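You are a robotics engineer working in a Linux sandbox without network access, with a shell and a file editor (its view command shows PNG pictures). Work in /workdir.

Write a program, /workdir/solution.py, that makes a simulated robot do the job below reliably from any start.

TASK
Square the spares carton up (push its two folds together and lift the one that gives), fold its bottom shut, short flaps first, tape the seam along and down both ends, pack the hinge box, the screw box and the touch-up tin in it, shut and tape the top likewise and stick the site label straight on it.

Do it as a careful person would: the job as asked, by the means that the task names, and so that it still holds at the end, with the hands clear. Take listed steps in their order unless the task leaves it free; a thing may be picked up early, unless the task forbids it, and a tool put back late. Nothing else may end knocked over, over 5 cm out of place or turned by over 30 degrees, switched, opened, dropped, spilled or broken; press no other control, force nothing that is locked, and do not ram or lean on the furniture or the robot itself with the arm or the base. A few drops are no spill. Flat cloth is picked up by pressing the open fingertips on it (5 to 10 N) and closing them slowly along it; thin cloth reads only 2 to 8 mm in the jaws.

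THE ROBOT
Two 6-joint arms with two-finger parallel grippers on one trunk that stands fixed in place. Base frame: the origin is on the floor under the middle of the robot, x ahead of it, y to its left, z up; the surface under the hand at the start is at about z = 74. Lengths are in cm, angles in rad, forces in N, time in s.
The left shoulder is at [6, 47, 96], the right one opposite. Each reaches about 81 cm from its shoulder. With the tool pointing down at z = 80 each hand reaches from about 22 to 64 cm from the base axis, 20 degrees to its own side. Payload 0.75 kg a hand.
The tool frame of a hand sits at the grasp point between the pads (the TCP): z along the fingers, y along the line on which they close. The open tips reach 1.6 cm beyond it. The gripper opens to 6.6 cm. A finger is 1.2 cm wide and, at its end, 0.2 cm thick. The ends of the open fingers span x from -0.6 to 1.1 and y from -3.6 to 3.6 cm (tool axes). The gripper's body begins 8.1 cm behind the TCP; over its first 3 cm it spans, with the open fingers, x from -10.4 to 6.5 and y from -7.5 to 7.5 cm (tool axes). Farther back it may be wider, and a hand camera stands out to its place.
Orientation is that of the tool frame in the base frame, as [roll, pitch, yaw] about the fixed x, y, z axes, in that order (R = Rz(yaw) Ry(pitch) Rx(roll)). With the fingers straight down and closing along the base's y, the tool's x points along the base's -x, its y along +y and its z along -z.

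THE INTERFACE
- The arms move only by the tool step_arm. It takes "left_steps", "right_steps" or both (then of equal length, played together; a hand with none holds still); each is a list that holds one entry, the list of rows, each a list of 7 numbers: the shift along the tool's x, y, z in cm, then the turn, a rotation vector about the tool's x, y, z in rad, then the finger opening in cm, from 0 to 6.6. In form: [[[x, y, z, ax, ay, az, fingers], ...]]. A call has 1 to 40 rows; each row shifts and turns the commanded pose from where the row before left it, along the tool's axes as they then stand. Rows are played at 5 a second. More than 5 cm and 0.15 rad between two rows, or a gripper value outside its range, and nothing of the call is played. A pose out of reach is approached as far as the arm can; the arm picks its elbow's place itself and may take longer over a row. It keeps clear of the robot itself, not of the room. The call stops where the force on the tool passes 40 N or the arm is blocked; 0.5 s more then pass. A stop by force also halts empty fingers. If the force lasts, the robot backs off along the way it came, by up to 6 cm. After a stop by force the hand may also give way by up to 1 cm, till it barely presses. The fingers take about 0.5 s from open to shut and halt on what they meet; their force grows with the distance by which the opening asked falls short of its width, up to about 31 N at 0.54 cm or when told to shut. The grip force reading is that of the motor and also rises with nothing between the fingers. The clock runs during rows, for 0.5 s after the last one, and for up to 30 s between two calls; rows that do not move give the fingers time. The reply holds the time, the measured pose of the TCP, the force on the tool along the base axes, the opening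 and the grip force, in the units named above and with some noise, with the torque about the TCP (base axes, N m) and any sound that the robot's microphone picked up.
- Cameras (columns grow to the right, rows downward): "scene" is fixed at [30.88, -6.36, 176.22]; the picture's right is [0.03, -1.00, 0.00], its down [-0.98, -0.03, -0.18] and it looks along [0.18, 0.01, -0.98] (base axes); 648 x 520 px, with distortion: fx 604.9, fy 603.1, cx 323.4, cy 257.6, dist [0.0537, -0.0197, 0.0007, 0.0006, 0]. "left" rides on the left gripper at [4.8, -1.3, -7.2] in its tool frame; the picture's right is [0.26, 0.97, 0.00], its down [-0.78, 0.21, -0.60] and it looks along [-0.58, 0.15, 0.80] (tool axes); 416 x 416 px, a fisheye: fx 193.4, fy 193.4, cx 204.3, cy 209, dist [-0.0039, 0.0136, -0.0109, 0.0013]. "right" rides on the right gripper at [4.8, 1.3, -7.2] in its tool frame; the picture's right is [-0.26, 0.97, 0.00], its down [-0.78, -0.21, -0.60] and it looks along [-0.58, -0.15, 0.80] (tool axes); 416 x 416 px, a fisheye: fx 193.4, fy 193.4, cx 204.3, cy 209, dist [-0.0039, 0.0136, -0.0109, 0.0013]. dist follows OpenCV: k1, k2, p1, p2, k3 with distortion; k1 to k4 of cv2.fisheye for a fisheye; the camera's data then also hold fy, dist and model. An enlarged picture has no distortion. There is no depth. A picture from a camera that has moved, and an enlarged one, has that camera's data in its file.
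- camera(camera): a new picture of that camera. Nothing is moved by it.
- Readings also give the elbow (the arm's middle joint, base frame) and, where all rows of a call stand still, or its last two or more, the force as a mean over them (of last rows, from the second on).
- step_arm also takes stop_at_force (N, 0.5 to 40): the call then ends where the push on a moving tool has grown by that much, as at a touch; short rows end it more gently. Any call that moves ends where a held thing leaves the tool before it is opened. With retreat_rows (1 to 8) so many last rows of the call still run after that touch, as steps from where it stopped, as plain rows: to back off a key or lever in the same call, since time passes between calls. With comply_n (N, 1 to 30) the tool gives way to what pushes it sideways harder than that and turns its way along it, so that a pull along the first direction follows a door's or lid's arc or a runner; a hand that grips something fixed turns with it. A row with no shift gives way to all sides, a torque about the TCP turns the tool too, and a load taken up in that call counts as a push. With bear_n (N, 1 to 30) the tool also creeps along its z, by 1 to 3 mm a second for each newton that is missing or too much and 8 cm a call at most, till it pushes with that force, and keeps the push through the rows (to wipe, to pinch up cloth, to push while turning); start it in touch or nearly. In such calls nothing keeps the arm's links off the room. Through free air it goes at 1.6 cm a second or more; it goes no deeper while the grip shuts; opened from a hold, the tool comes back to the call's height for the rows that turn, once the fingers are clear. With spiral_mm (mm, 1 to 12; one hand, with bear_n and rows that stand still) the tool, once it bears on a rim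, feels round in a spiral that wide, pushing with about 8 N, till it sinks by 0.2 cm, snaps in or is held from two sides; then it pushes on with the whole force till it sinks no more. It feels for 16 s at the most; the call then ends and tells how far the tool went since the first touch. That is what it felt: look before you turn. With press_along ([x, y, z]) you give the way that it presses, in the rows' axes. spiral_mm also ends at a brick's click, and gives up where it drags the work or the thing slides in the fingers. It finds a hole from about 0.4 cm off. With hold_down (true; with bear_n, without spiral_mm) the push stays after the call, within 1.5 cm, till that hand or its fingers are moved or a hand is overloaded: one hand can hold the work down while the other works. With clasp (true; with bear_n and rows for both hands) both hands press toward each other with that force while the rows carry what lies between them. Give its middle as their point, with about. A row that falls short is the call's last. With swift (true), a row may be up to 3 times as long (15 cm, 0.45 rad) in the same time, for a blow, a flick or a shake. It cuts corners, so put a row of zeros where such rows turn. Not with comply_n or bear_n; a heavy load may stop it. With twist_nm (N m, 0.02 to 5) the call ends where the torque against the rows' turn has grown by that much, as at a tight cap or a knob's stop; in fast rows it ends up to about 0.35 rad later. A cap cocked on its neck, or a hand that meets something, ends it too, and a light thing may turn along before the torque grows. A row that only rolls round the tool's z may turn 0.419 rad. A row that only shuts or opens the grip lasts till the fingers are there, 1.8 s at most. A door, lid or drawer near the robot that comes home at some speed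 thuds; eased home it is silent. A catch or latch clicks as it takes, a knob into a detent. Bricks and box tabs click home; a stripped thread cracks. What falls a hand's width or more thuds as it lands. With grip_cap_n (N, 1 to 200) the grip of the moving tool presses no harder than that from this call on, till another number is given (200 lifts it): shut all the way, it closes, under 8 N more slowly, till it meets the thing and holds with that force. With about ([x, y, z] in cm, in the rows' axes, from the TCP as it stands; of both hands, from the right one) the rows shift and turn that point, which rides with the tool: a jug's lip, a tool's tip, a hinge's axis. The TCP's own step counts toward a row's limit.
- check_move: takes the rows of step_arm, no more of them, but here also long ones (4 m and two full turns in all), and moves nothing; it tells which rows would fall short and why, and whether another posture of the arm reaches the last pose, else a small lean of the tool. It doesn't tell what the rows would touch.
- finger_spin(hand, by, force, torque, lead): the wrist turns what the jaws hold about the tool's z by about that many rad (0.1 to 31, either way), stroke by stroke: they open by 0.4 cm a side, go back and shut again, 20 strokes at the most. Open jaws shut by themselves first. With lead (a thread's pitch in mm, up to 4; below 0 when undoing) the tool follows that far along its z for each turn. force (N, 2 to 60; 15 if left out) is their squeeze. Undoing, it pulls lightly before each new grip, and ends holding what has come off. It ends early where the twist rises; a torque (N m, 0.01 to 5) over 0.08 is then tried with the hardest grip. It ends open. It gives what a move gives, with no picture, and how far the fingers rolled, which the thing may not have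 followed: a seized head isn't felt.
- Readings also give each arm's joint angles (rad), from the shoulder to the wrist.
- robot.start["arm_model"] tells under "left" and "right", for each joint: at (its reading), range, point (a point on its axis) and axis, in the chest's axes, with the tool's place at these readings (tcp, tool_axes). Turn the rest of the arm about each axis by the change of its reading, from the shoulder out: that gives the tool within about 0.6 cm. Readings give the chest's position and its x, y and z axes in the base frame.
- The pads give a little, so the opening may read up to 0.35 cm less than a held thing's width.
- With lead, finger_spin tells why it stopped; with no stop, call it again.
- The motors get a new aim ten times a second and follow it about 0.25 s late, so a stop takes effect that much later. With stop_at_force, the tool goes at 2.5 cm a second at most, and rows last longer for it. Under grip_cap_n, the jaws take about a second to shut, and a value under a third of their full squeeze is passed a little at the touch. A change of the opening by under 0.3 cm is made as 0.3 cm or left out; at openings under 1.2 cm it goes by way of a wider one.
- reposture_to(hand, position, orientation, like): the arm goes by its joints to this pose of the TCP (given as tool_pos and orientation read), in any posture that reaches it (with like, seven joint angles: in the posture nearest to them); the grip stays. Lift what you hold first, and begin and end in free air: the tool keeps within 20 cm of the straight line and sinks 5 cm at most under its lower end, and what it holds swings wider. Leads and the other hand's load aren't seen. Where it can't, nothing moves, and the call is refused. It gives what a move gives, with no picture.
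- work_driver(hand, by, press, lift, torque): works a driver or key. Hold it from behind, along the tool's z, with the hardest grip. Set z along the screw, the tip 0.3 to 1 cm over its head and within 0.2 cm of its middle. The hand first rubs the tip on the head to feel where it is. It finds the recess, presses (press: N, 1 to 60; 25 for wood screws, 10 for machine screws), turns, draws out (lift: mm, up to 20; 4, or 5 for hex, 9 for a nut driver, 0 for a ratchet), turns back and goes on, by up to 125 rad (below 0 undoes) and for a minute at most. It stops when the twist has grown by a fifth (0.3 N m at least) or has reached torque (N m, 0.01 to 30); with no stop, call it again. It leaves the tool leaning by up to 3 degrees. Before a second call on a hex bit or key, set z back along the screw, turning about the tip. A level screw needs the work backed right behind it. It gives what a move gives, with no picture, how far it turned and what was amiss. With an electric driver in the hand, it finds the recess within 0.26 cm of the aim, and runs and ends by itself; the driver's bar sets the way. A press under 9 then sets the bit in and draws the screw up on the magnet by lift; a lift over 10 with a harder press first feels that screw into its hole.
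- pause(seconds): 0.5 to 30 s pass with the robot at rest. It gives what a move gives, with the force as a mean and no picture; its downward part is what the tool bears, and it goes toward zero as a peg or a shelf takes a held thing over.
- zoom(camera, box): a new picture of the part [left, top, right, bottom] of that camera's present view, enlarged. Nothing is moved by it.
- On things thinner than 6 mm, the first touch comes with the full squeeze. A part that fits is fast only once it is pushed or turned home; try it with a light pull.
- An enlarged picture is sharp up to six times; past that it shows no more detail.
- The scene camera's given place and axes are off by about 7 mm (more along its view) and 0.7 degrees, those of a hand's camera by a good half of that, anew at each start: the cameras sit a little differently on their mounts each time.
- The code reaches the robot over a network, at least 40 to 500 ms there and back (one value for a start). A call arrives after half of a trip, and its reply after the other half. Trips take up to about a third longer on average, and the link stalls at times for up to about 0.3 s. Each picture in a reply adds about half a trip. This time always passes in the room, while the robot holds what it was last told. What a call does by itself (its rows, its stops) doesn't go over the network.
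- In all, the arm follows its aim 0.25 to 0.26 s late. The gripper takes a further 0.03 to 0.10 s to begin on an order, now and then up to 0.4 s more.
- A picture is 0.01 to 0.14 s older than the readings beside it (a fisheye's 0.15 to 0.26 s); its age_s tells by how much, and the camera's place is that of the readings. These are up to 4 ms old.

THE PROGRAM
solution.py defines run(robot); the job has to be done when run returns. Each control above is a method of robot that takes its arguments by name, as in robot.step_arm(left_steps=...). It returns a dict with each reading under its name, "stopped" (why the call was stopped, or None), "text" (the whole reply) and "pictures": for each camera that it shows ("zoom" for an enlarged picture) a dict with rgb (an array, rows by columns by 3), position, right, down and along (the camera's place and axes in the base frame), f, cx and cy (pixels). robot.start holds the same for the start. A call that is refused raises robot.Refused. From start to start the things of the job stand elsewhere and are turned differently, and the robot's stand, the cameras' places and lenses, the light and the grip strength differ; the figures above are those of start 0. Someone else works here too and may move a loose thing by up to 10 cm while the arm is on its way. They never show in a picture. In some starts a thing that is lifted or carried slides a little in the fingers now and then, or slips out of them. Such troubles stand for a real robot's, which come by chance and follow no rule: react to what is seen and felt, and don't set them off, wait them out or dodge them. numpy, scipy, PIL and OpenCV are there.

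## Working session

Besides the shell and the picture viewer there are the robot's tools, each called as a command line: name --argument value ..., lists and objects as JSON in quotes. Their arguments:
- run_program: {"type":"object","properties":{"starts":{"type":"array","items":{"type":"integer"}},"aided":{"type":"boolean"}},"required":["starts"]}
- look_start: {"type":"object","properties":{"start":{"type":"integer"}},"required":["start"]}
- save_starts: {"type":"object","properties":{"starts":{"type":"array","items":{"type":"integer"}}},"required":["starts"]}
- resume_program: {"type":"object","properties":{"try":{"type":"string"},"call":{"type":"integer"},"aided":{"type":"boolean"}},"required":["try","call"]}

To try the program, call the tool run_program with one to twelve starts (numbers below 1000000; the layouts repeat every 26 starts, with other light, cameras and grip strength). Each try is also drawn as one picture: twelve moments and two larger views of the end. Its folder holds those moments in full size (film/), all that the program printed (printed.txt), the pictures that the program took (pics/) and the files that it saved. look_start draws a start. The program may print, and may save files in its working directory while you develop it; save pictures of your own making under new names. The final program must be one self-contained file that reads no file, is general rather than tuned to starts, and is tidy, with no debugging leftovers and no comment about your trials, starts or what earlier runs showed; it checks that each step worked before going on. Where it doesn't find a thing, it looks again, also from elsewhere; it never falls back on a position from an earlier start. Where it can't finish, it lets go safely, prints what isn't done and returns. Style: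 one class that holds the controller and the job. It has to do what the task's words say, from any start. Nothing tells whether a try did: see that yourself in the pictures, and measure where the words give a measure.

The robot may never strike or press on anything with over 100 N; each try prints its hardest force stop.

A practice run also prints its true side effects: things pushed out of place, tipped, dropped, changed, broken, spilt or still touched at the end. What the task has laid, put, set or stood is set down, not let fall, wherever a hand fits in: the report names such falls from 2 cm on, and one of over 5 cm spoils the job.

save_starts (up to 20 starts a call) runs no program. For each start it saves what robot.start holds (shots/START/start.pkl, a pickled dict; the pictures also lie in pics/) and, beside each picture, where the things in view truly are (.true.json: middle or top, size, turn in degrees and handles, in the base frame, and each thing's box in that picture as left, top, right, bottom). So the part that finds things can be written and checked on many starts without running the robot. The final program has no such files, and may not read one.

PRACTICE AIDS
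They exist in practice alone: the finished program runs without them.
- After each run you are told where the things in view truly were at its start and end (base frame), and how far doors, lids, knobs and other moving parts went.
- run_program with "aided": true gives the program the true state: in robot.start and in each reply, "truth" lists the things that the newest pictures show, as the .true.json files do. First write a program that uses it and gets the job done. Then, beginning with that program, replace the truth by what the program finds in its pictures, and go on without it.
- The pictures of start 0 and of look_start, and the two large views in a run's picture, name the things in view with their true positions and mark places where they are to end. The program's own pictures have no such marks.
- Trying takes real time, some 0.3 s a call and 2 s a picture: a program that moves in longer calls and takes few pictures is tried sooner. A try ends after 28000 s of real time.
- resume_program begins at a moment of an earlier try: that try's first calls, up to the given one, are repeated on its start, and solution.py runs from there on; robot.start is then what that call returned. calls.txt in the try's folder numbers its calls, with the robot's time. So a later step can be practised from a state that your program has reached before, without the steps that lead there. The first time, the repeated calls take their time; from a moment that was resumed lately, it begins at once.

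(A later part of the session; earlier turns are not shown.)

```bash
cd /workdir/src && wc -l *.py && cat 25_scripts.py
```

```text
   239 10_geom.py
   116 20_shapes.py
   458 25_scripts.py
   181 30_vision.py
   243 40_motion.py
   121 45_planning.py
   136 50_seeing.py
   154 55_finding.py
   395 60_job.py
     4 90_run.py
   226 dev_overlay.py
    39 dry.py
     7 ed.py
    20 ev.py
    44 fake.py
    17 gv.py
     6 mk.py
    34 pl.py
    42 vz.py
    52 x_collect.py
    20 x_crease.py
    17 x_flip.py
    18 x_job.py
    16 x_label.py
    21 x_lever.py
    32 x_tape.py
  2658 total

# ---------------------------------------------------------------- the moves
#
# A script is a list of steps. A step holds the arguments of Packer.move. With 'free' its hand finds its own way
# to the pose; 'passes' gives points that the work passes through, 'rests' those on which it comes to stand.
# 'settle' names hands that are then in free air, 'feel' those on the table, 'holding' those with card in their jaws;
# 'sound' is what must be heard, 'load' what the hand carries from this step on.

REMARKS = ('passes', 'rests', 'holding', 'sound', 'settle', 'feel', 'load')
ROLLER = np.array([14.1, -5.2, 3.1])
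GUN_BALLS = np.array([(3.65, 0.9, 2.9, 6), (10.5, -2.5, 2.9, 2.9), (14.1, -5.2, 1.5, 1.4), (14.1, -5.2, 4.7, 1.4), (-13.5, -1.75, 2.8, 1.9)])
LABEL_LOAD = dict(NO_LOAD, balls=np.array([(x, -0.27 * z, z, 1.8) for x in (-2.5, 2.5) for z in (5, 10)]))
LABEL_START = np.array([4.1, -4.2, 0])  # over which point of the lid the label's near edge hangs at first
ROLLS = (72, -72, 62, -62, 50, -50)  # how far the gun may be rolled before it is lifted
TWISTS = (0, 5, -5, 10, -10, 15, -15)  # and how far it may be turned on the table
NEAR_GUN = ('plate', 'carton', 'leaflet')
DEEPEST = {'inverted': 135, 'upright': 127}  # how far the short flaps can be bent in
RESTING = {state: 0.56 * (angle - 9.5) for state, angle in DEEPEST.items()}  # and where they spring back to
TAILS = {'inverted': 4.3, 'upright': 3.6}  # how far down the ends the tape gun's roller goes
NEAR = {'inverted': 14, 'upright': 23}  # the gun's usual slope at the near end
PLACES = {'hinge box': (-6.7, -17), 'screw box': (6.7, 17), 'tin': (0, 0)}  # where along the seam each is packed, and the hand's roll there
DRIFT = {'inverted': np.array([0.3, -1, 3.5]), 'upright': np.zeros(3)}  # how the carton gives way while its long flaps are folded
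PITCH = 19  # the lean at which the hand's cameras fit between the long flaps
FLAP_OF = {'left': 0, 'right': 1}  # the short flap next to each hand while the seam runs across


def both(make, *values):
    """The poses of both hands for each of the values."""
    return {hand: [make(hand, value) for value in values] for hand in HANDS}


def unloaded(*hands):
    return {hand: np.zeros(3) for hand in hands}


def opened(width, hands=HANDS):
    return {hand: width for hand in hands}


def pinching(frame, along, out, lean, side=1):
    """The hand with a flap between its pads, leaning along the crease."""
    return frame @ pose([along, 0, out], axes(-Z * cos(lean) - X * sin(lean), side * X))


def nudging(rim, i, angle, along=0, lean=45, swing=0, out=6.5):
    """The hand with its fingertips on the outside of a flap."""
    R = wall(rim, i)[:3, :3] @ Rz(swing) @ axes(Y * sin(lean) - Z * cos(lean), -Y)
    return tip_at(app(flap(rim, i, angle), [along, -0.2, out]), R, (0.6 * np.clip((angle + lean - 90) / 20, -1, 1), 0, 1.6))


def at_fold(spot, hand, across, up, lean, corner=-0.6, facing=1):
    """The hand beside the lying carton, leaning away from it, with a corner of its fingertips at this place."""
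    inward = -SIDE[hand] * Y
    R = axes(inward * sin(lean) - Z * cos(lean), facing * inward)
    return placed(spot) @ tip_at([-1.5, across, up], R, (facing * corner, 0, 1.6))


def flat_points(spot):
    return hull(lying([*spot[:3], 2]), 8.6, -18.8, 2)


def dragging(start, end, hands):
    """Presses on the flat carton and draws it along; it takes both hands to turn it."""
    def pressing(hand, spot, up=0):
        return tip_at(app(placed(spot), places[hand] + up * Z), axes([0.18, -0.22 * SIDE[hand], -1], -Rz(spot[2])[:, 0]))
    places, way = {'left': (-11, 9.5, 0.9), 'right': (-2, -17, 1.3) if 'left' in hands else (0, -9, 1.3)}, np.linspace(start, end, 4)
    return [*({hand: pressing(hand, start, 5), 'jaws': {hand: 0}, 'free': True} for hand in hands),
            dict({hand: [pressing(hand, start)] * 2 for hand in hands}, push=dict.fromkeys(hands, [0 * Z, -12 * Z]), speed=6),
            dict({hand: [pressing(hand, spot) for spot in way] for hand in hands}, speed=6, passes=np.vstack([flat_points(s) for s in way[1:]])),
            dict({hand: [pressing(hand, end, up) for up in (0, 5)] for hand in hands}, push=unloaded(*hands))]


def landing(hands, jaw):
    """Sets both hands' fingertips on the table, to feel its height; hands gives their poses at a height."""
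    return [dict(left=hands('left', 6), jaws={'left': jaw}, free=True), dict(right=hands('right', 6), jaws={'right': jaw}, free=True),
            dict(both(hands, 1), speed=8, settle=HANDS),
            dict(both(hands, 0), push=dict.fromkeys(HANDS, -12 * Z), speed=3, wait=1, feel=HANDS)]


def shifting(start, end, lean=20, facing=1):
    """Takes the flat carton by its two folds and slides it; lean and facing are the left hand's."""
    def beside(hand, spot, away, up):
        style = (lean, -0.6, facing) if hand == 'left' else (3, -0.6, -1)
        return at_fold(spot, hand, -8.5 + SIDE[hand] * (21.6 + away), up, *style)
    way = np.linspace(start[:3], end[:3], 4)
    return landing(lambda hand, up: beside(hand, start, 1.2, up), 5) + [
        dict(both(lambda hand, up: beside(hand, start, 1.2, up), 1), push=unloaded(*HANDS), speed=5),
        dict(both(lambda hand, away: beside(hand, start, away, 0.2), 1, 0), speed=4),
        dict(push={hand: -4 * SIDE[hand] * Rz(start[2])[:, 1] for hand in HANDS}),
        dict(both(lambda hand, spot: beside(hand, spot, 0, 0.2), *way), speed=7, passes=np.vstack([flat_points(s) for s in way])),
        dict(push=unloaded(*HANDS)),
        dict(both(lambda hand, up: beside(hand, end, 1.5, up), 0.7, 7))]


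def arc(spot, angle, radius, press=0.0, lean=28):
    """The right hand on the short wall next to it, as that wall stands at this angle."""
    return at_fold(spot, 'right', -12 - radius * cos(angle) + press * sin(angle), 0.4 + radius * sin(angle) + press * cos(angle), lean, 0.6)


def squeezing(spot, height, force, lean):
    """Pushes the flat carton's folds together, each at the height of its crease; lean is the right hand's."""
    def right(across, up):
        return at_fold(spot, 'right', across, up, lean, 0.6)
    across = Rz(spot[2])[:, 1]
    return landing(lambda hand, up: at_fold(spot, hand, *((13.6, up, 20) if hand == 'left' else (-31, up, lean))), 4) + [
        dict(right=right(-29.8, height + 0.9), push={'left': -16 * Z, 'right': 0 * Z}, speed=4),
        dict(right=right(-29.6, height + 0.2), speed=3, settle=['right']),
        dict(right=[right(-29.5, height), right(-28.4, height)], speed=2, steady=True, passes=flat_points(spot)),
        dict(push={'left': -16 * Z - 0.4 * force * across, 'right': force * across}, wait=1)]


def levering(spot):
    """Lifts the right fold while it is still pushed."""
    across = Rz(spot[2])[:, 1]
    return [dict(right=arc(spot, 8, 16.5), speed=1, steady=True),
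            dict(right=[arc(spot, angle, 16.5) for angle in (13, 24, 35)], speed=4,
                 push={'left': [-14 * Z - 0.4 * force * across for force in (10, 6, 4)], 'right': [force * across for force in (10, 6, 4)]})]


def lowering(spot):
    """Lays the lifted fold down again."""
    return [dict(right=[arc(spot, angle, 16.4) for angle in (24, 13, 3)], push={'left': -8 * Z}, speed=5),
            dict(push=unloaded(*HANDS)),
            dict(left=[at_fold(spot, 'left', 14.5, up, 20) for up in (1, 7)], right=[at_fold(spot, 'right', -31, up, 28) for up in (2, 7)])]


def propping(spot):
    """Takes hold of a carton that has sunk back halfway."""
    return [dict(left=at_fold(spot, 'left', 14.5, 6, 20), jaws={'left': 4}, free=True),
            dict(right=arc(spot, spot[3], 20, -1.5), jaws={'right': 4}, free=True),
            dict(left=at_fold(spot, 'left', 13.6, 0, 20), right=arc(spot, spot[3], 16.4, -0.5), speed=5)]


def raising(start, aside):
    """Swings the right fold up and far beyond square, as the card springs back; to have room for that, the carton is pushed aside meanwhile."""
    spot = np.r_[app(placed(start), -aside * Y)[:2], start[2]]
    home = [arc(spot, 70, 7, -1, 45), arc(start, 80, 6.5, 0, 45)] if aside > 0 else []
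    return [dict(left=at_fold(start, 'left', 13.4, 0.2, 20), right=arc(start, 45, 16.4, -0.2), push=unloaded(*HANDS), speed=5),
            dict(left=at_fold(spot, 'left', 13.1, 0, 40), right=arc(spot, 55, 16.4, -0.3), speed=5),
            dict(right=[arc(spot, angle, 18 - angle / 37, -0.3) for angle in (60, 75, 90)], push={'left': -8 * Z}, speed=6),
            dict(push=unloaded('left')),
            dict(left=[at_fold(spot, 'left', 15, 1, 40), at_fold(spot, 'left', 30, 19, 30)]),
            dict(right=[arc(spot, angle, 13.6 + angle / 45, 0.2 * (angle > 120)) for angle in (100, 110, 120, 130, 138)], speed=7,
                 passes=app(placed(spot), [(x, y, 2) for x in np.linspace(-13.7, 13.7, 6) for y in (12, 16, 20)])),
            dict(right=[arc(spot, angle, 15, 0.6, 28 if angle > 110 else 45) for angle in (132, 120, 105, 90, 75, 60)] + home, speed=8),
            dict(right=[arc(start, 60, 15, -1, 45), shifted(arc(start, 60, 18, -2, 45), 8 * Z)])]


def standing_up(spot, turn, end):
    """Pinches the short bottom flaps of the lying carton and stands it on its top flaps; turn is where it turns (x, y, lift)."""
    def hands(hand, rim, angle, out=6, lean=38):
        return pinching(flap(rim, FLAP_OF[hand], angle, 93), 2.5 * SIDE[hand], out, -lean * SIDE[hand], SIDE[hand])

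    def first(hand, away):
        place = app(flap(lying(spot), FLAP_OF[hand], 0, spot[3]), [2.5 * SIDE[hand], 0, 6])
        return back(pose(place, hands(hand, square, 0)[:3, :3]), away) @ pose(R=Ry(2.5 * away))

    def turned(angle):
        x, y, yaw = np.array([turn[0], turn[1], end[2] - 90]) + max(0, 1 - angle / 45) * (middle - [turn[0], turn[1], end[2] - 90])
        height = TABLE + 2 + 13.7 * sin(angle) + 8.9 * cos(angle) + turn[2] * sin(angle)
        return pose([x, y, height], Rz(yaw) @ Ry(angle)) @ pose(-5.1 * X, np.column_stack([Y, -Z, -X]))

    middle = np.r_[app(lying(spot), -5.1 * Z)[:2], spot[2]]
    square, down = lying([*middle, 90]), placed(end, RIM['inverted'] + 0.1)
    way = [turned(angle) for angle in range(15, 91, 15)] + [shifted(down, 1.2 * Z)]
    return [dict(left=first('left', 6), jaws={'left': 3.5}, free=True), dict(right=first('right', 6), jaws={'right': 3.5}, free=True),
            dict(both(first, 0), speed=6),
            dict(jaws=opened(0), wait=3, grip_cap_n=200, holding=HANDS),
            dict(both(lambda hand, rim: hands(hand, rim, -10), turned(0)), speed=5),
            dict(both(lambda hand, rim: hands(hand, rim, -20), *way), speed=10, passes=np.vstack([hull(rim, 8.6, -18.8) for rim in way])),
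            dict(both(lambda hand, angle: hands(hand, down, angle), -20, -5), speed=4, rests=footprint(end)),
            dict(jaws=opened(4), wait=3),
            dict(both(lambda hand, out: hands(hand, down, -5, out, 22), 11.5))]


def squaring(spot, aside):
    """All that is done to the carton where it lies, and a centimetre's play for the left hand, which works at full stretch."""
    return [dict(left=at_fold(spot, 'left', 12.6, -0.5, 20), free=True), *squeezing(spot, 0.9, 17, 22), *levering(spot),
            *raising(spot, max(0, aside)), *standing_up(np.r_[spot, 76], (38, -2, 0), (40, -2, 90))[:5]]


def creasing(state, spot):
    """Bends both short flaps in so far that they stay nearly shut; it takes the pads' grip to keep the tube from shearing."""
    def hands(hand, angle):
        side, pitch = SIDE[hand], np.interp(angle, (70, 115), (0, PITCH))
        R = wall(rim, FLAP_OF[hand], spot[3])[:3, :3] @ Rx(np.interp(angle, (0, 90), (12, 20)))
        return tip_at(app(flap(rim, FLAP_OF[hand], angle, spot[3]), [-1.4 * side * pitch / PITCH, -0.2, 6.8]),
                      R @ axes(-side * X * sin(pitch) - Z * cos(pitch), side * X), (0, 2 * side, 1.6))

    def bending(angles):
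        return {hand: [flap(rim, FLAP_OF[hand], angle)[:3, 1] * np.interp(angle, (first, 20, 135), (0, 3, 8)) for angle in angles] for hand in HANDS}
    rim, first = placed(spot, RIM[state]), min(5, *np.r_[spot, 0, 0][4:6]) - 13
    down, up = np.linspace(first, DEEPEST[state], 11), np.linspace(DEEPEST[state] - 15, 50, 5)
    return [dict(left=back(hands('left', first), 6), jaws={'left': 4}, free=True), dict(right=back(hands('right', first), 6), jaws={'right': 4}, free=True),
            dict(both(hands, *down), push=bending(down), speed=10),
            dict(both(hands, *up), push=bending([70, 20, first]), speed=10),
            dict(both(lambda hand, away: back(hands(hand, 50), away), 7))]


def carrying(state, start, end, lift):
    """Moves the carton by its upright long flaps."""
    def hands(hand, spot, up=0.0, away=0):
        return back(pinching(flap(placed(spot, RIM[state] + up), 2 + (hand == 'left'), 0), 4, 6.5, 35 if hand == 'left' else 10), away)
    way, bottom = np.linspace(start[:3], end[:3], 5), TABLE - RIM[state]
    return [dict(left=hands('left', start, 0, 6), jaws={'left': 4}, free=True), dict(right=hands('right', start, 0, 6), jaws={'right': 4}, free=True),
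            dict(both(hands, start), speed=8),
            dict(jaws=opened(0), wait=3, grip_cap_n=200, holding=HANDS),
            dict(both(lambda hand, spot: hands(hand, spot, lift), *way), speed=10,
                 passes=np.vstack([hull(placed(spot, RIM[state]), 8.6, bottom) for spot in way[1:]])),
            dict(both(lambda hand, spot: hands(hand, spot, 0.1), end), speed=4, rests=footprint(end)),
            dict(jaws=opened(3.5), wait=3),
            dict(both(lambda hand, away: hands(hand, end, 0, away), 6))]


def tucking(rim, rest):
    """The right hand's spread fingers hold both short flaps down while the left hand folds the left long flap over them."""
    def pinch(angle):
        return pinching(flap(rim, 3, angle), 9.5, 6.3, 65)

    def wedge(up, across=-2, lean=12):
        return rim @ tip_at([0, across, up], axes(-Z * cos(lean) - Y * sin(lean), Y))
    flare = (8.95 - 8.6 * sin(rest)) / math.tan(math.radians(21))
    return [dict(left=back(pinch(0), 6), jaws={'left': 4}, free=True), dict(right=wedge(10, 0), jaws={'right': 3.5}, free=True),
            dict(left=pinch(0), speed=8),
            dict(jaws={'left': 0}, wait=3, grip_cap_n=200, holding=['left']),
            dict(right=[wedge(4), wedge(8.6 * cos(rest) - 0.4 - flare)], speed=8),
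            dict(jaws={'right': 6.6}, wait=4),
            dict(right=wedge(-flare - 1.2), speed=3),
            dict(left=[pinch(angle) for angle in (11, 22, 33)], push={'left': -5 * Z}, speed=5, holding=['left']),
            dict(jaws={'right': 3}, push={'left': -2.5 * Z}, wait=2),
            dict(right=[wedge(-1.5, 0.5, 4), wedge(11, 1.5)], speed=10),
            dict(right=nudging(rim, 2, -25, 1, out=9), jaws={'right': 0}, free=True),
            dict(left=[pinch(angle) for angle in (46, 59, 71)], push={'left': -2.5 * Z}, speed=6),
            dict(left=[pinch(angle) for angle in (55, 40)], push=unloaded('left'), speed=6),
            dict(jaws={'left': 3}, wait=3),
            dict(left=back(pinch(40), 6))]


def closing(rim, lean=45, swing=0):
    """Folds both long flaps down and leaves the left hand's spread fingers holding them; lean and swing are the right hand's."""
    def left(*angles):
        return [nudging(rim, 3, angle, swing=35) for angle in angles]

    def right(*angles):
        return [nudging(rim, 2, angle, 1, lean, swing) for angle in angles]

    def backing(away):
        return shifted(nudging(rim, 2, 0, 1, lean, swing, -1.2), away * across)

    def straddle(angle):
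        return tip_at(app(flap(rim, 3, angle), [5, -0.3, 6.3]) + 2.45 * across, rim[:3, :3] @ axes(-X - Z, -Z), (0.6, 0, 1.6))
    across = rim[:3, 1]
    return [dict(left=left(-5)[0], jaws={'left': 0}, free=True), dict(right=backing(3), jaws={'right': 0}, free=True),
            dict(left=left(15, 30, 45, 60, 75, 90), right=[backing(1), backing(0)], speed=6),
            dict(push={'left': -22 * Z}),
            dict(right=[backing(1.5), *right(-12, 3)], speed=8),
            dict(right=right(20, 35, 50, 65, 80, 90), speed=6,
                 push={'right': [-a * across - b * Z for a, b in ((6, 2), (6, 4), (5, 6), (3, 8), (1, 9), (0, 18))],
                       'left': [a * across - 22 * Z for a in (3, 3, 3, 2, 0, 0)]}),
            dict(left=left(75, 60, 35, 15), push=unloaded('left'), speed=8),
            dict(left=[shifted(left(15)[0], 4 * Z), shifted(straddle(30), 6 * Z), straddle(30)], jaws={'left': 4.6}),
            dict(left=[straddle(angle) for angle in (50, 65, 80, 90)], speed=6,
                 push={'left': [a * across - b * Z for a, b in ((1, 1), (2, 4), (1, 8), (0, 12))]}),
            dict(right=back(right(90)[0], 8), push={'right': 0 * Z, 'left': -26 * Z})]


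def taping(state, spot, grip, far, near, swing=0):
    """Rolls the gun up the far end, along the seam and down the near end; the left hand keeps the carton still.

    Far and near are its slopes at the two ends. It has to lie well back there, or the push would prise the jaws open.
    Swing brings the wrist nearer at the far end.
    """
    def roller(along, up, slope, tilt=0):
        R = Rz(np.interp(along, (-11, -5), (-swing, 0))) @ Rx(tilt) @ axes(Y, -X * cos(slope) - Z * sin(slope))
        return rim @ tip_at([along, 0, up], R, ROLLER) @ grip

    def lifted(*marks):
        return dict(right=[roller(*mark) for mark in marks], push=unloaded('right'), speed=6)

    def pressed(force, marks, sound='rip'):
        return [dict(right=roller(*mark), push={'right': rim[:3, :3] @ force}, speed=5, sound=sound) for mark in marks]

    def seam(first, last):
        return pressed(-8 * Z, [(min(cell + 0.4, 1.06 * cell + 0.6), 1.3, 79 - cell) for cell in range(first, last + 1, 2)])

    def end(along, depth):
        slope = max(min(near, 15), near - 3 * (TAILS[state] - depth))
        return along, -depth, slope, np.clip(1.3 * (slope - 15), 0, 16)
    rim = placed(spot, RIM[state])
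    hold = nudging(rim, 3, 90, 3, 52, 10, 2.5)
    return [dict(right=roller(-16, -5, far - 12), free=True, load=gun_load(grip)),
            dict(lifted((-14.4, -TAILS[state] - 0.4, far - 3)), settle=['right']),
            *pressed(7 * X, [(-13.6, up, far) for up in (-TAILS[state] - 0.2, -2, -0.3)]),
            lifted((-13.9, -0.3, far - 2), (-14, 2.2, far - 14), (-12.4, 2.5, 105), (-11.2, 2.4, 90)),
            *seam(-11, -3),
            dict(push=unloaded('left')),
            dict(left=back(hold, 5), jaws={'left': 0}, free=True), dict(left=hold, speed=8),
            dict(push={'left': -26 * Z}),
            *seam(-1, 11),
            lifted((11.7, 1.9, 67), (14.4, 2, 35), end(14.6, 0.6)),
            *pressed(-7 * X, [end(13.6, depth) for depth in (0.6, 2.2)]), *pressed(-7 * X, [end(13.6, TAILS[state])], ''),
            dict(lifted(end(13.9, TAILS[state]), (17, -2, 42), (21, 0, 55), (19, 4, 62)), sound='snap'),
            dict(push=unloaded('left')), dict(left=back(hold, 7))]


def gun_grip(turn=0):
    """The hand on the gun's handle, close to the roll, in the gun's frame."""
    return pose(HANDLE, Rz(turn) @ Rx(180))


def tipped(spot, roll, up=0):
    """The gun rolled on to its edge and drawn within reach. Lifted flat, it would swing nose down between the pads."""
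    way = (shoulder('right') - placed(spot)[:3, 3]) * [1, 1, 0]
    step = abs(sin(roll)) * (6.1 * Z + max(0, norm(way) - 44) * unit(way)) + up * Z
    return shifted(placed(spot) @ pose((HANDLE - Rx(roll) @ HANDLE) * Y, Rx(roll)), step)


def fetching(spot, turn, roll):
    """The right hand takes the gun, rolls it on to its edge and lifts it."""
    grip = gun_grip(turn)
    return [dict(right=tipped(spot, 0, 10) @ grip, jaws={'right': 5.5}, free=True), dict(right=tipped(spot, 0, 6) @ grip, speed=8, settle=['right']),
            dict(right=tipped(spot, 0) @ grip, speed=8, stop_at_force=18),
            dict(jaws={'right': 0}, wait=3, grip_cap_n=200),
            dict(right=[tipped(spot, share * roll) @ grip for share in (0.25, 0.5, 0.75, 1)] + [tipped(spot, roll, 8) @ grip], speed=8, load=gun_load(grip))]


def returning(spot, grip, roll):
    """Lays the gun down where it was."""
    return [dict(right=tipped(spot, roll, 8) @ grip, free=True),
            dict(right=[tipped(spot, share * roll, 0.3) @ grip for share in (1, 0.75, 0.5, 0.25, 0)], speed=8),
            dict(right=tipped(spot, 0) @ grip, load=NO_LOAD),
            dict(jaws={'right': 5.5}, wait=3),
            dict(right=tipped(spot, 0, 10) @ grip)]


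def gun_load(grip):
    held = inv(grip)
    return {'balls': carried(held, GUN_BALLS), 'point': app(held, ROLLER), 'weight': 3.5, 'middle': app(held, [2, 0, 2.9]), 'dip': 0.4}


def taking(name, spot, hold, draw, tilt):
    """The left hand takes one of the goods with this hold and lifts it, after drawing it aside. Tilted, it reaches farther."""
    T = placed(spot, TABLE + abs(tilt) / 30) @ hold @ pose(tilt / 64 * Y, Rx(tilt))
    box = np.array(list(itertools.product(np.linspace(-0.5, 0.5, 5), (-0.5, 0.5), (0.5, 1)))) * GOODS[name]
    return [dict(left=shifted(T, 9 * Z), jaws={'left': 6.6}, free=True), dict(left=shifted(T, 4.5 * Z), speed=8, settle=['left']),
            dict(left=T, speed=8, stop_at_force=18),
            dict(jaws={'left': 0}, wait=6, grip_cap_n=15),
            dict(left=[shifted(T, draw + 0.6 * Z), shifted(T, draw + 8 * Z)], speed=10, passes=app(placed(spot), box) + draw + 2 * Z)]


def goods_hold(along, turn, pitch):
    return pose(R=Rz(turn)) @ pose([along, 0, 2.4], axes(X * sin(pitch) - Z * cos(pitch), -X))


def goods_load(name, hold):
    length, width, height = GOODS[name]
    balls = np.array([(x, 0, height / 2, 0.58 * width) for x in np.linspace(width - length, length - width, 3) / 2])
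    return dict(NO_LOAD, balls=carried(inv(hold), balls), weight=1.5)


def setting_down(way, width):
    """The left hand lowers what it holds through these poses, lets go and goes back the same way."""
    return [dict(left=way[0], free=True), dict(left=way[1:-1], speed=10), dict(left=way[-1], speed=4),
            dict(left=way[-1], jaws={'left': width + 1.1}, wait=3, load=NO_LOAD),
            dict(left=[back(way[-1], 3), *way[-3::-1]], speed=10)]


def parking(name, spot, hold):
    return setting_down([placed(spot, TABLE + up) @ hold for up in (8, 5, 2, 0.15)], GOODS[name][1])


def packing(name, spot, height=2.4):
    """Lowers one of the goods, held at this height over its bottom, between the upright flaps."""
    def hand(share, up):
        along, roll = np.multiply(PLACES[name], share)
        place = [along, -1.4, up + height * cos(roll) + GOODS[name][1] / 2 * abs(sin(roll))]
        return placed(spot, TABLE + 1) @ pose(place, Ry(-roll) @ Rz(-90) @ axes(X * sin(PITCH) - Z * cos(PITCH), -X))
    return setting_down([hand(0, 20), hand(0.3, 12), hand(0.9, 6), hand(1, 2), hand(1, 0)], GOODS[name][1])


def peeling(spot, turn):
    """The left hand takes the label by the end that overhangs its feeder and draws it off."""
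    def hand(away, up, short=0):
        return back(placed(spot, LABEL_HEIGHT) @ pose([-4.55 - away, 0, up], Rz(turn) @ axes(X * cos(20) - Z * sin(20), Y)), 1.6 + short)
    return [dict(left=hand(0, 0, 7), jaws={'left': 2.6}, free=True), dict(left=hand(0, 0, 2), speed=5, settle=['left']), dict(left=hand(0, 0), speed=4),
            dict(jaws={'left': 0}, wait=3, grip_cap_n=200),
            dict(left=[hand(2, 0.3), hand(5, 0.8), hand(9, 2), hand(12, 5)], speed=6),
            dict(left=hand(12, 14), speed=8, load=LABEL_LOAD)]


def clasping(hand, pivot, roll, slope, away=0.0, twist=0):
    """The hand against a long wall of the shut carton, which is rolled about the line between the hands."""
    inward = SIDE[hand] * Y
    R = Ry(twist) @ axes(inward * cos(slope) - Z * sin(slope), Z)
    return pivot @ pose(R=Ry(roll)) @ tip_at(-inward * (8.9 + away + 0.6 * abs(sin(slope))), R)


def sliding(start, end):
    """Slides the shut, inverted carton between both hands; along its seam it follows them only while it turns."""
    def hands(hand, spot, away=0):
        pivot = placed(spot, RIM['inverted'] - 6) @ pose(4 * SIDE[hand] * X)
        return clasping(hand, pivot, *((np.clip(180 - spot[2], 0, 25), 55) if hand == 'left' else (0, 35)), away)
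    way = np.linspace(start[:3], end[:3], 3)
    way[1, 2] = min(way[1, 2], end[2] - 12)
    return [dict(left=hands('left', start, 3), jaws={'left': 5.5}, free=True), dict(right=hands('right', start, 3), jaws={'right': 5.5}, free=True),
            dict(both(hands, *way), speed=5, passes=hull(placed(end), 18.8, 0), rests=footprint(end)),
            dict(both(lambda hand, away: hands(hand, end, away), 3))]


def flipping(start, end):
    """Clasps the inverted carton by its long walls, at its centre of mass, and turns it over in the air.

    The hands are crossed, so that all four fingertips bear and the carton cannot swing between two of them.
    """
    def hands(hand, frame, roll=0, away=0):
        twist = -45 * SIDE[hand]
        return clasping(hand, frame, roll, 8 * cos(roll + twist), away, twist)
    pivot, high, rolls = placed(start, RIM['inverted'] - 6.5), placed(end, 94), range(0, 181, 15)
    swept = [hull(high @ pose(R=Ry(roll)) @ pose(6.5 * Z), 0, -18.8) for roll in rolls[::2]]
    return [dict(left=hands('left', pivot, 0, 2.5), jaws={'left': 5.5}, free=True), dict(right=hands('right', pivot, 0, 2.5), jaws={'right': 5.5}, free=True),
            dict(both(hands, pivot), speed=5),
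            dict(push={hand: 11 * SIDE[hand] * pivot[:3, 1] for hand in HANDS}),
            dict(both(hands, shifted(pivot, 3.3 * Z)), speed=8),
            dict(both(lambda hand, roll: hands(hand, high, roll), *rolls), speed=10, passes=np.vstack(swept)),
            dict(both(lambda hand, height: hands(hand, placed(end, height), 180), 84, 80.7), speed=6,
                 rests=footprint(end), passes=hull(placed(end), 19, 0)),
            dict(push=unloaded(*HANDS)),
            dict(both(lambda hand, away: hands(hand, placed(end, 82), 180, away), 3), speed=6)]


def on_label(rim, along, across, up=0.0):
    """The right hand with its fingertips on the label."""
    return rim @ tip_at([along, LABEL_START[1] + across, up], axes(-Z * cos(33) - Y * sin(33), Y), (0.6, 0, 1.6))


def dabbing(rim, places):
    """Presses on the label at each of these places and stays on the last; rubbing would drag the carton along."""
    marks = [(*place, *mark) for place in places for mark in ((1.2, 0), (0, 0), (0, 12), (0, 12), (0, 0), (1.2, 0))][:-2]
    return dict(right=[on_label(rim, *mark[:3]) for mark in marks], push={'right': [-mark[3] * Z for mark in marks]}, speed=7)


def labelling(rim, grip=np.eye(4)):
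    """Lays the label on the lid, far end first, and lets go while the right hand holds it down; grip makes up for how it hangs."""
    def lay(along, up):
        return rim @ pose(LABEL_START + [along, 0, up]) @ grip @ pose(R=axes(-X * cos(20) - Z * sin(20), -Y))
    return [dict(left=lay(0, 11), free=True), dict(left=lay(0, 7.8), speed=6),
            dict(left=[lay(0, 5.5), lay(1, 3.5), lay(1.6, 1.2)], speed=4),
            dict(right=on_label(rim, -3.8, 0, 5), jaws={'right': 1.7}, free=True), dabbing(rim, [(-3.8, 0), (0, 0)]),
            dict(left=lay(1.6, 1.8), jaws={'left': 1.4}, wait=2, load=NO_LOAD),
            dict(left=lay(5, 1.8), speed=2), dict(left=[lay(7, 3), lay(9, 8)], speed=6),
            dict(right=[on_label(rim, 0, 0, up) for up in (0, 3)], push=unloaded('right'), speed=7)]


def smoothing(rim):
    """Presses the rest of the label down."""
    places = [(3.8, 0), (3.8, 2.5), (0, 2.5), (-3.8, 2.5), (-3.8, -2.5), (0, -2.5), (3.8, -2.5)]
    return [dict(right=on_label(rim, 0, 0, 3), jaws={'right': 1.7}, free=True), dabbing(rim, places),
            dict(right=[on_label(rim, *places[-1], up) for up in (0, 8)], push=unloaded('right'), speed=8)]
```

```bash
cd /workdir/src && cat 60_job.py
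```

```text
    # ------------------------------------------------------------ making room

    def plan(self):
        """Chooses where on this bench each part of the work is done."""
        def shutting(state, spot):
            rim, later = placed(spot, RIM[state]), placed(spot + DRIFT[state], RIM[state])
            return [*tucking(rim, RESTING[state]), *closing(later), *taping(state, spot + DRIFT[state], gun_grip(), 141, NEAR[state]),
                    dict(rests=footprint(spot), passes=hull(placed(spot), 18, 0)), *(labelling(later) if state == 'upright' else ())]

        def starting(state, spot):
            return creasing(state, np.r_[spot[:3], 90]) + carrying(state, spot, at['shut', state], 1.2)

        def filling(spot):
            return packing('hinge box', spot)[:3] + packing('screw box', spot)[:3]
        at = self.stations
        for name, script, usual in (
                (('shut', 'inverted'), lambda spot: shutting('inverted', spot), (42, -11, 160)),
                (('shut', 'upright'), lambda spot: shutting('upright', spot), (44, -10, 158)),
                ('square', lambda v: squaring(v[:3], v[3]), (44.5, np.clip(self.spots['flat'][1], -14, -6), 0, 1)),
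                (('crease', 'inverted'), lambda v: standing_up(np.r_[at['square'][:3], 76], v[3:], v[:3])[4:] + starting('inverted', v),
                 (39, -2, 90, 38, -2, 1)),
                ('flip', lambda spot: sliding(at['shut', 'inverted'], spot) + flipping(spot, spot), (40, -10, 175)),
                (('crease', 'upright'), lambda spot: carrying('upright', at['flip'], spot, 1.2) + filling(spot) + starting('upright', spot), (40, -2, 90))):
            at[name] = self.arrange(script, usual)
            self.reserve(script(at[name]))
        self.planned['packing'] = block(placed(at['crease', 'upright']), [27, 20, 40])

    def reserve(self, script):
        """Adds what a script sweeps near the table to the zone that is kept free of the goods."""
        balls = np.vstack([self.zone, *self.trace(script)[2]])
        self.zone = balls[balls[:, 2] - balls[:, 3] < TABLE + 7]

    def serves(self, spot, station, script):
        """Whether a script that is planned for a station can as well be played at this spot."""
        here, there = (self.margins(script(place), FIXED).min() for place in (spot, station))
        return here > min(1, there - 0.7) or change(spot, station) < 1

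    def make_room(self, script=()):
        """Sets aside the goods that lie in the way of the work, this script included, or where the carton would keep the hand from them."""
        def in_the_way(name):
            return gap(self.zone, self.obstacles[name]) < 1.5 or self.best_hold(name, True, ('plate', 'label', 'packing'))[1] < 0.3
        self.reserve(script)
        for _ in range(6):
            crowding = list(filter(in_the_way, GOODS))
            if not crowding:
                return
            name = max(crowding, key=lambda name: min(1, self.best_hold(name, False)[1]))
            self.park(name, self.pick(name, False))
        raise RuntimeError('the goods are still in the way')

    def free_spot(self, name, hold):
        """A free spot, not far off, for the thing in the left hand."""
        def worth(spot):
            outline = app(placed(spot), ring)
            balls = np.column_stack([outline, np.zeros(len(outline))])
            room = min(outline[:, 0].min() - self.edges[0], self.edges[1] - outline[:, 1].max(),
                       gap(self.zone, bulk(name, spot)) - 1.5, gap(balls, self.planned['packing']) - 8,
                       *(gap(balls, self.obstacles[other]) - 2 for other in ('label', 'carton', *GOODS) if other in self.obstacles))
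            return min(room, 2.5) - 0.02 * norm((spot - self.spots[name])[:2])
        ring = np.array(list(itertools.product((-0.5, 0, 0.5), (-0.5, 0.5), [0.5]))) * GOODS[name]
        spots = [np.array(spot) for spot in itertools.product(np.arange(self.edges[0] + 4, 62, 2), np.arange(self.edges[1] - 4.5, 12, -2), (0, 90))]
        options = [(spot + [0, 0, turn],) for spot in sorted(spots, key=worth, reverse=True)[:15] for turn in (0, 180)]
        return self.choose(lambda spot: parking(name, spot, hold), options, self.obstacles.keys() - {'table'})[0][0]

    def best_hold(self, name, to_pack, names=None):
        """The hold on one of the goods and the way to lift it that keep clear of all else, and the room that they leave."""
        spot, length = self.spots[name], GOODS[name][0]
        away = -2.5 * Rz(self.spots['label'][2])[:, 0]
        turns = sorted(range(0, 360, 30) if name == 'tin' else (0, 180), key=lambda turn: abs(wrap(spot[2] + turn + 20)))
        alongs = [0] if name == 'tin' else np.array((0.5, 0.1, 1) if to_pack else (0, 1, -1)) * 0.35 * (length - 5)
        styles = itertools.product((0, 16, -16), (0 * away, away), alongs, [PITCH] if to_pack else [0, PITCH, 35], turns)
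        options = [(goods_hold(along, turn, pitch), draw, tilt) for tilt, draw, along, pitch, turn in styles]
        return self.choose(functools.partial(taking, name, spot), options, names or self.obstacles.keys() - {'table', name})

    def pick(self, name, to_pack):
        """Takes one of the goods with the left hand; gives the hand's pose in the thing's frame."""
        script = self.approach(name, lambda: taking(name, self.spots[name], *self.best_hold(name, to_pack)[0]), 'left')
        self.play(script, 1, 4)
        self.check_width(name)
        hold = self.best_hold(name, to_pack)[0][0] @ inv(self.aim('left')) @ self.tool('left')
        del self.obstacles[name]
        self.in_hand, self.load['left'] = (name, hold), goods_load(name, hold)
        self.play(script[4:])
        return hold

    def check_width(self, name):
        if abs(self.width('left') - GOODS[name][1] - 0.05) > 0.6:
            raise RuntimeError(f'the {name} is not in the jaws')

    def put(self, name, script):
        try:
            self.play(script, 0, 3)
            self.check_width(name)
        except RuntimeError:
            if self.tool('left')[2, 3] < script[0]['left'][2, 3] - 2:
                self.move(left=script[0]['left'], speed=8)
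            raise
        self.in_hand = None
        self.play(script, 3)

    def park(self, name, hold):
        spot = self.free_spot(name, hold)
        self.put(name, parking(name, spot, hold))
        self.note(name, spot)
        self.find(name, [self.look('left')], 5)

    # ------------------------------------------------------------ making up the carton

    def bring_flat(self):
        """Brings the flat carton to where both hands can square it."""
        def by_way_of(place):
            via = np.r_[place, self.spots['flat'][2]]
            return dragging(self.spots['flat'], via, ['right']) + dragging(via, station, HANDS)

        def script():
            spot = self.spots['flat']
            for steps in (self.best(functools.partial(shifting, spot, station), itertools.product((20, 35, 8), (1, -1)), FIXED),
                          dragging(spot, station, HANDS)):
                if self.margins(steps, ('label', 'gun')).min() > -0.5 or change(spot, station) < 3:
                    return steps
            return by_way_of(self.arrange(by_way_of, station[:2]))[:4]
        station, aside = self.stations['square'][:3], self.stations['square'][3]
        for _ in range(6):
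            if self.serves(self.locate('flat'), station, lambda spot: squaring(spot, aside)):
                return
            self.make_room(script())
            self.play(self.approach('flat', script))
            self.note('flat', station)
            self.withdraw()
        raise RuntimeError('the flat carton does not follow the hands')

    def lever(self):
        """Pushes the folds together and lifts the right one, trying at other heights till it gives."""
        def span():
            return norm(app(self.tool('left'), [0.6, 0, 1.6]) - app(self.tool('right'), [0.6, 0, 1.6]))
        for height, force in ((0.95, 21), (0.85, 23), (1.05, 23), (0.95, 25), (0.75, 23), (1.15, 21)):
            self.bring_flat()
            self.make_room(squaring(self.spots['flat'], self.stations['square'][3]))
            self.play(self.approach('flat', lambda: self.best(squeezing, [(self.spots['flat'], height, force, lean) for lean in (28, 22)], ['gun'])))
            spot, shut = self.spots['flat'], span()
            if shut > 39.5:
                self.play(levering(spot), 0, 1)
            if span() > 39.3:
                self.play(levering(spot), 1)
                if span() < shut - 0.9:
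                    return
                self.play(lowering(spot), 0, 1)
            self.play(lowering(spot), 1)
            self.withdraw()
        raise RuntimeError('the flat carton does not give')

    def square_up(self):
        if self.state == 'lying' and self.spots['lying'][3] < 12:
            self.note('flat', self.spots['lying'][:3])
        if self.state == 'flat':
            self.lever()
        elif self.spots['lying'][3] > 55:
            return
        else:
            self.play(self.approach('lying', lambda: propping(self.spots['lying'])))
        spot = self.spots[self.state][:3]
        if self.transform(self.best(raising, [(spot, aside) for aside in range(13)], FIXED), 'lying', np.r_[spot, 76])[3] < 55:
            raise RuntimeError('the carton did not stay open')

    def transform(self, script, state, spot):
        """Plays a script that is to leave the carton in another state at this spot, and finds it there."""
        self.spots[state], self.possible = spot, (self.state, state)
        self.play(script)
        self.note(state, spot)
        self.withdraw()
        if self.identify() != state:
            raise RuntimeError(f'the carton is still {self.state}')
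        return self.spots[state]

    def review(self, state, spot):
        """Takes the hands away and finds the carton, which should now be in this state at this spot."""
        self.note(state, spot)
        self.withdraw()
        return self.locate(state)

    def inspect(self, along, across):
        """Finds the shut carton with the right hand's camera aimed at this point of its lid."""
        self.travel('right', self.above('right', app(placed(self.spots[self.state], RIM[self.state]), [along, across, 0])), 6.6)
        return self.locate(self.state)

    def stand_up(self):
        def script():
            return standing_up(self.spots['lying'], turn, station)
        station = self.stations['crease', 'inverted']
        if self.state == 'lying':
            turn = self.arrange(lambda turn: standing_up(self.spots['lying'], turn, station)[4:], station[3:])
            self.transform(self.approach('lying', script), 'inverted', np.r_[station[:3], 90, 0, 0, 0, 0])

    def carry(self, purpose):
        """Brings the open carton to its station for this purpose."""
        state, station = self.state, self.stations[purpose, self.state]
        for tolerance in (1, 1.3, 2):
            if change(self.spots[state], station) < tolerance:
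                return
            self.play(self.approach(state, lambda: carrying(state, self.spots[state], station, 1.2)))
            self.review(state, np.r_[station[:3], self.spots[state][3:]])
        raise RuntimeError('the carton does not stay where it is put')

    def fold_shorts(self):
        state = self.state
        self.carry('crease')
        self.play(self.approach(state, lambda: creasing(state, self.spots[state])))
        spot = self.review(state, np.r_[self.spots[state][:4], [RESTING[state]] * 2, self.spots[state][6:]])
        points = [app(flap(placed(spot, RIM[state]), i, RESTING[state]), [along, 0, 4]) for i in (0, 1) for along in (-3, 0, 3)]
        self.confirm('lit card', points, 'the short flaps did not stay down')

    def fold_longs(self):
        """Folds the long flaps over the short ones; the left hand goes on holding them."""
        state = self.state
        if self.spots[state][7] < 20:
            self.carry('shut')
            self.play(self.approach(state, lambda: tucking(placed(self.spots[state], RIM[state]), RESTING[state])))
            if self.locate(state, np.r_[self.spots[state][:4], 82, 82, 0, 30])[7] < 20:
                raise RuntimeError('the first long flap did not go over the short ones')
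        spot = self.spots[state]
        self.note(state, np.r_[spot[:6], 25, 40])
        self.play(self.best(closing, itertools.product([placed(spot, RIM[state])], (45, 37, 30), (0, 15, -15))))
        self.note(state, np.r_[spot[:3], [90] * 5])
        self.find_seam()

    def find_seam(self):
        state = self.state
        rim = placed(self.inspect(-6, 2), RIM[state])
        self.confirm('lit card', app(rim, [(x, y, 0) for x in (-2, 0) for y in (-2, -1, 1, 2)]), 'the long flaps are not shut')
        plain, across, turn = max(self.seam(view, rim) for view in self.latest if view['camera'] != 'left')
        if plain > 2:
            self.note(state, self.spots[state] + np.r_[across * rim[:2, 1], turn, [0] * 5])

    def turn_over(self):
        def script(spot):
            return flipping(spot, station)
        station = self.stations['flip']
        if self.state == 'inverted':
            for _ in range(3):
                if abs(self.spots['inverted'][2] - station[2]) < 8 and self.serves(self.spots['inverted'], station, script):
                    break
                self.play(self.approach('inverted', lambda: sliding(self.spots['inverted'], station)))
                self.review('inverted', np.r_[station, [90] * 5])
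            self.make_room(script(self.spots['inverted']))
            self.transform(self.approach('inverted', lambda: script(self.spots['inverted'])), 'upright', np.r_[station, 90, 0, 0, 0, 0])

    def pack(self, name):
        self.carry('crease')
        hold = self.pick(name, True)
        self.put(name, self.approach('upright', lambda: packing(name, self.spots['upright'], hold[2, 3])))

    # ------------------------------------------------------------ tape and label

    def take_gun(self):
        steps = self.approach('gun', lambda: self.best(fetching, itertools.product([self.spots['gun']], TWISTS, ROLLS), NEAR_GUN), 'right')
        self.play(steps, 1, 4)
        if not 1.6 < self.width('right') < 2.6:
            raise RuntimeError('the gun is not in the jaws')
        del self.obstacles['gun']
        self.grip_on_gun = gun_grip()
        self.play(steps, 4)

    def check_grip(self):
        """Sees how the gun now sits in the right hand."""
        views = [self.look('right'), self.look('scene')]
        T = gun_grip() @ inv(self.tool('right'))
        views[0]['arms'], views[1]['arms'] = np.zeros((0, 4)), carried(T, views[1]['arms'][:-len(GUN_BALLS) - 8])
        for view in views:
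            view.update(mount=T @ self.eye(view), camera='known')
        spots, shares = max((self.fit(views, {'slip': (0, 0, swing)}, (1.2, 0.7, 0.4, 0.2, 0.15)) for swing in (-14, -6, 1, 8, 16, 28)),
                            key=lambda result: result[1]['slip'])
        if shares['slip'] < 0.3 or not 1.6 < self.width('right') < 2.6:
            raise RuntimeError('the gun has slipped')
        self.grip_on_gun = inv(slipped(spots['slip'])) @ gun_grip()
        self.load['right'] = gun_load(self.grip_on_gun)

    def lay_gun_down(self):
        options = [(self.spots['gun'] + [0, 0, turn], self.grip_on_gun, roll) for turn in TWISTS for roll in (*ROLLS, 0)]
        option = self.choose(returning, options, NEAR_GUN)[0]
        self.play(returning(*option))
        self.note('gun', option[0])

    def tape(self):
        styles = sorted(itertools.product(range(142, 112, -4), range(9, 31, 3), (0, 4, 8)), key=lambda style: np.dot(style, (-1, 1, 2)))
        self.take_gun()
        for last in (1, None):
            self.check_grip()
            self.play(self.best(functools.partial(taping, self.state, self.spots[self.state], self.grip_on_gun), styles), 0, last)
        self.check_grip()
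        self.lay_gun_down()

    def shut(self):
        self.fold_longs()
        self.attempt(self.tape, self.find_seam, ['right'])
        rim = placed(self.review(self.state, self.spots[self.state]), RIM[self.state])
        self.confirm('tape', app(rim, [(along, 1, 0) for along in range(-11, 12)]), 'the tape is not on the seam')

    def peel_label(self):
        def script():
            return self.best(peeling, [(self.spots['label'], turn) for turn in (0, -15, 15, -30, 30, -45)], ('plate', 'carton'))
        if self.load['left'] is not LABEL_LOAD:
            steps = self.approach('label', script)
            self.play(steps, 0, 4)
            if self.width('left') > 0.35:
                raise RuntimeError('the jaws have caught the feeder')
            self.play(steps, 4)
            if self.seek('label', self.spots['label'], [self.look('scene')])[0] > 0.55:
                self.load['left'] = NO_LOAD
                raise RuntimeError('the label is still on its feeder')

    def stick_label(self):
        def script():
            return labelling(placed(self.spots['upright'], RIM['upright']), grip)
        grip = np.eye(4)
        if self.load['left'] is LABEL_LOAD:
            self.inspect(-4, -5)
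            self.play(self.approach('upright', script), 0, 2)
            for _ in range(3):
                error = self.label_error('hanging label', LABEL_START, self.looks('upright'))
                if change(error, (0, 0, 0)) < 0.5:
                    break
                grip = inv(placed(error, 0)) @ grip
                self.play(script(), 1, 2)
            self.play(script(), 2)
        self.withdraw('left')
        self.play(smoothing(placed(self.spots['upright'], RIM['upright'])))
        self.inspect(-4, -3)
        if change(self.label_error('stuck label', LABEL_START + 1.6 * X, self.latest), (0, 0, 0)) > 2:
            print('The label is on the carton, but not straight.')
        self.withdraw()

    def label_error(self, name, place, views):
        """How far the label's near edge is off this place on the lid, and how far it is turned against the seam."""
        carton = self.spots['upright']
        frame = placed(carton) @ pose(place)
        spots, shares = max((self.fit(views, {name: np.r_[frame[:2, 3], carton[2] + turn]}, (2, 1.2, 0.7, 0.4, 0.3)) for turn in (180, 165, 195, 150, 210)),
                            key=lambda result: result[1][name])
        if shares[name] < 0.3:
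            raise RuntimeError('the label is not over the carton')
        return np.r_[app(inv(frame), [*spots[name][:2], 0])[:2], wrap(spots[name][2] - carton[2] - 180)]

    # ------------------------------------------------------------ the whole job

    def let_go(self, hands):
        """Frees the hands from the work; what they carry is put down first."""
        self.relax(*hands)
        loaded = [hand for hand in hands if self.load[hand]['weight'] and self.width(hand) > 1.2]
        empty = [hand for hand in hands if hand not in loaded and self.load[hand] is not LABEL_LOAD]
        self.load.update(dict.fromkeys(empty, NO_LOAD))
        self.move(jaws={hand: np.clip(self.width(hand) + 1, 3, 6.6) if hand in empty else self.jaw[hand] for hand in hands}, wait=2)
        for hand in hands:
            with contextlib.suppress(RuntimeError):
                self.move(**{hand: shifted(back(self.aim(hand), 3), 3 * Z)}, speed=8)
            if hand == 'left' and hand in loaded:
                self.park(*self.in_hand)
            elif hand in loaded:
                with contextlib.suppress(RuntimeError):
                    self.check_grip()
                self.lay_gun_down()
            self.withdraw(hand)

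    def attempt(self, step, check, hands=HANDS, tries=4):
        """Does a step; after a mishap it frees these hands, checks how things stand and starts the step anew."""
        for number in range(tries):
            try:
                if number:
                    self.let_go(hands)
                if number and self.stations:
                    check()
                return step()
            except RuntimeError as mishap:
                if number == tries - 1:
                    raise
                self.report(mishap)

    def report(self, mishap):
        print(f'Trying again, as {mishap}.')

    def work(self):
        steps = [('look the bench over', self.survey), ('plan the work', self.plan), ('make room', self.make_room),
                 ('square the carton up', self.square_up), ('stand it bottom up', self.stand_up),
                 ('fold the short bottom flaps', self.fold_shorts), ('shut and tape the bottom', self.shut), ('turn it over', self.turn_over),
                 *((f'pack the {name}', functools.partial(self.pack, name)) for name in GOODS),
                 ('fold the short top flaps', self.fold_shorts), ('shut and tape the top', self.shut),
                 ('peel the label off', self.peel_label), ('stick it on', self.stick_label)]
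        for number, (_, step) in enumerate(steps):
            try:
                self.attempt(step, self.identify)
            except RuntimeError as mishap:
                print(f'Stopping, as {mishap}. Not done: {", ".join(what for what, _ in steps[number:])}.')
                with contextlib.suppress(RuntimeError):
                    self.let_go(HANDS)
                return
        print('The carton is packed, taped and labelled.')
```

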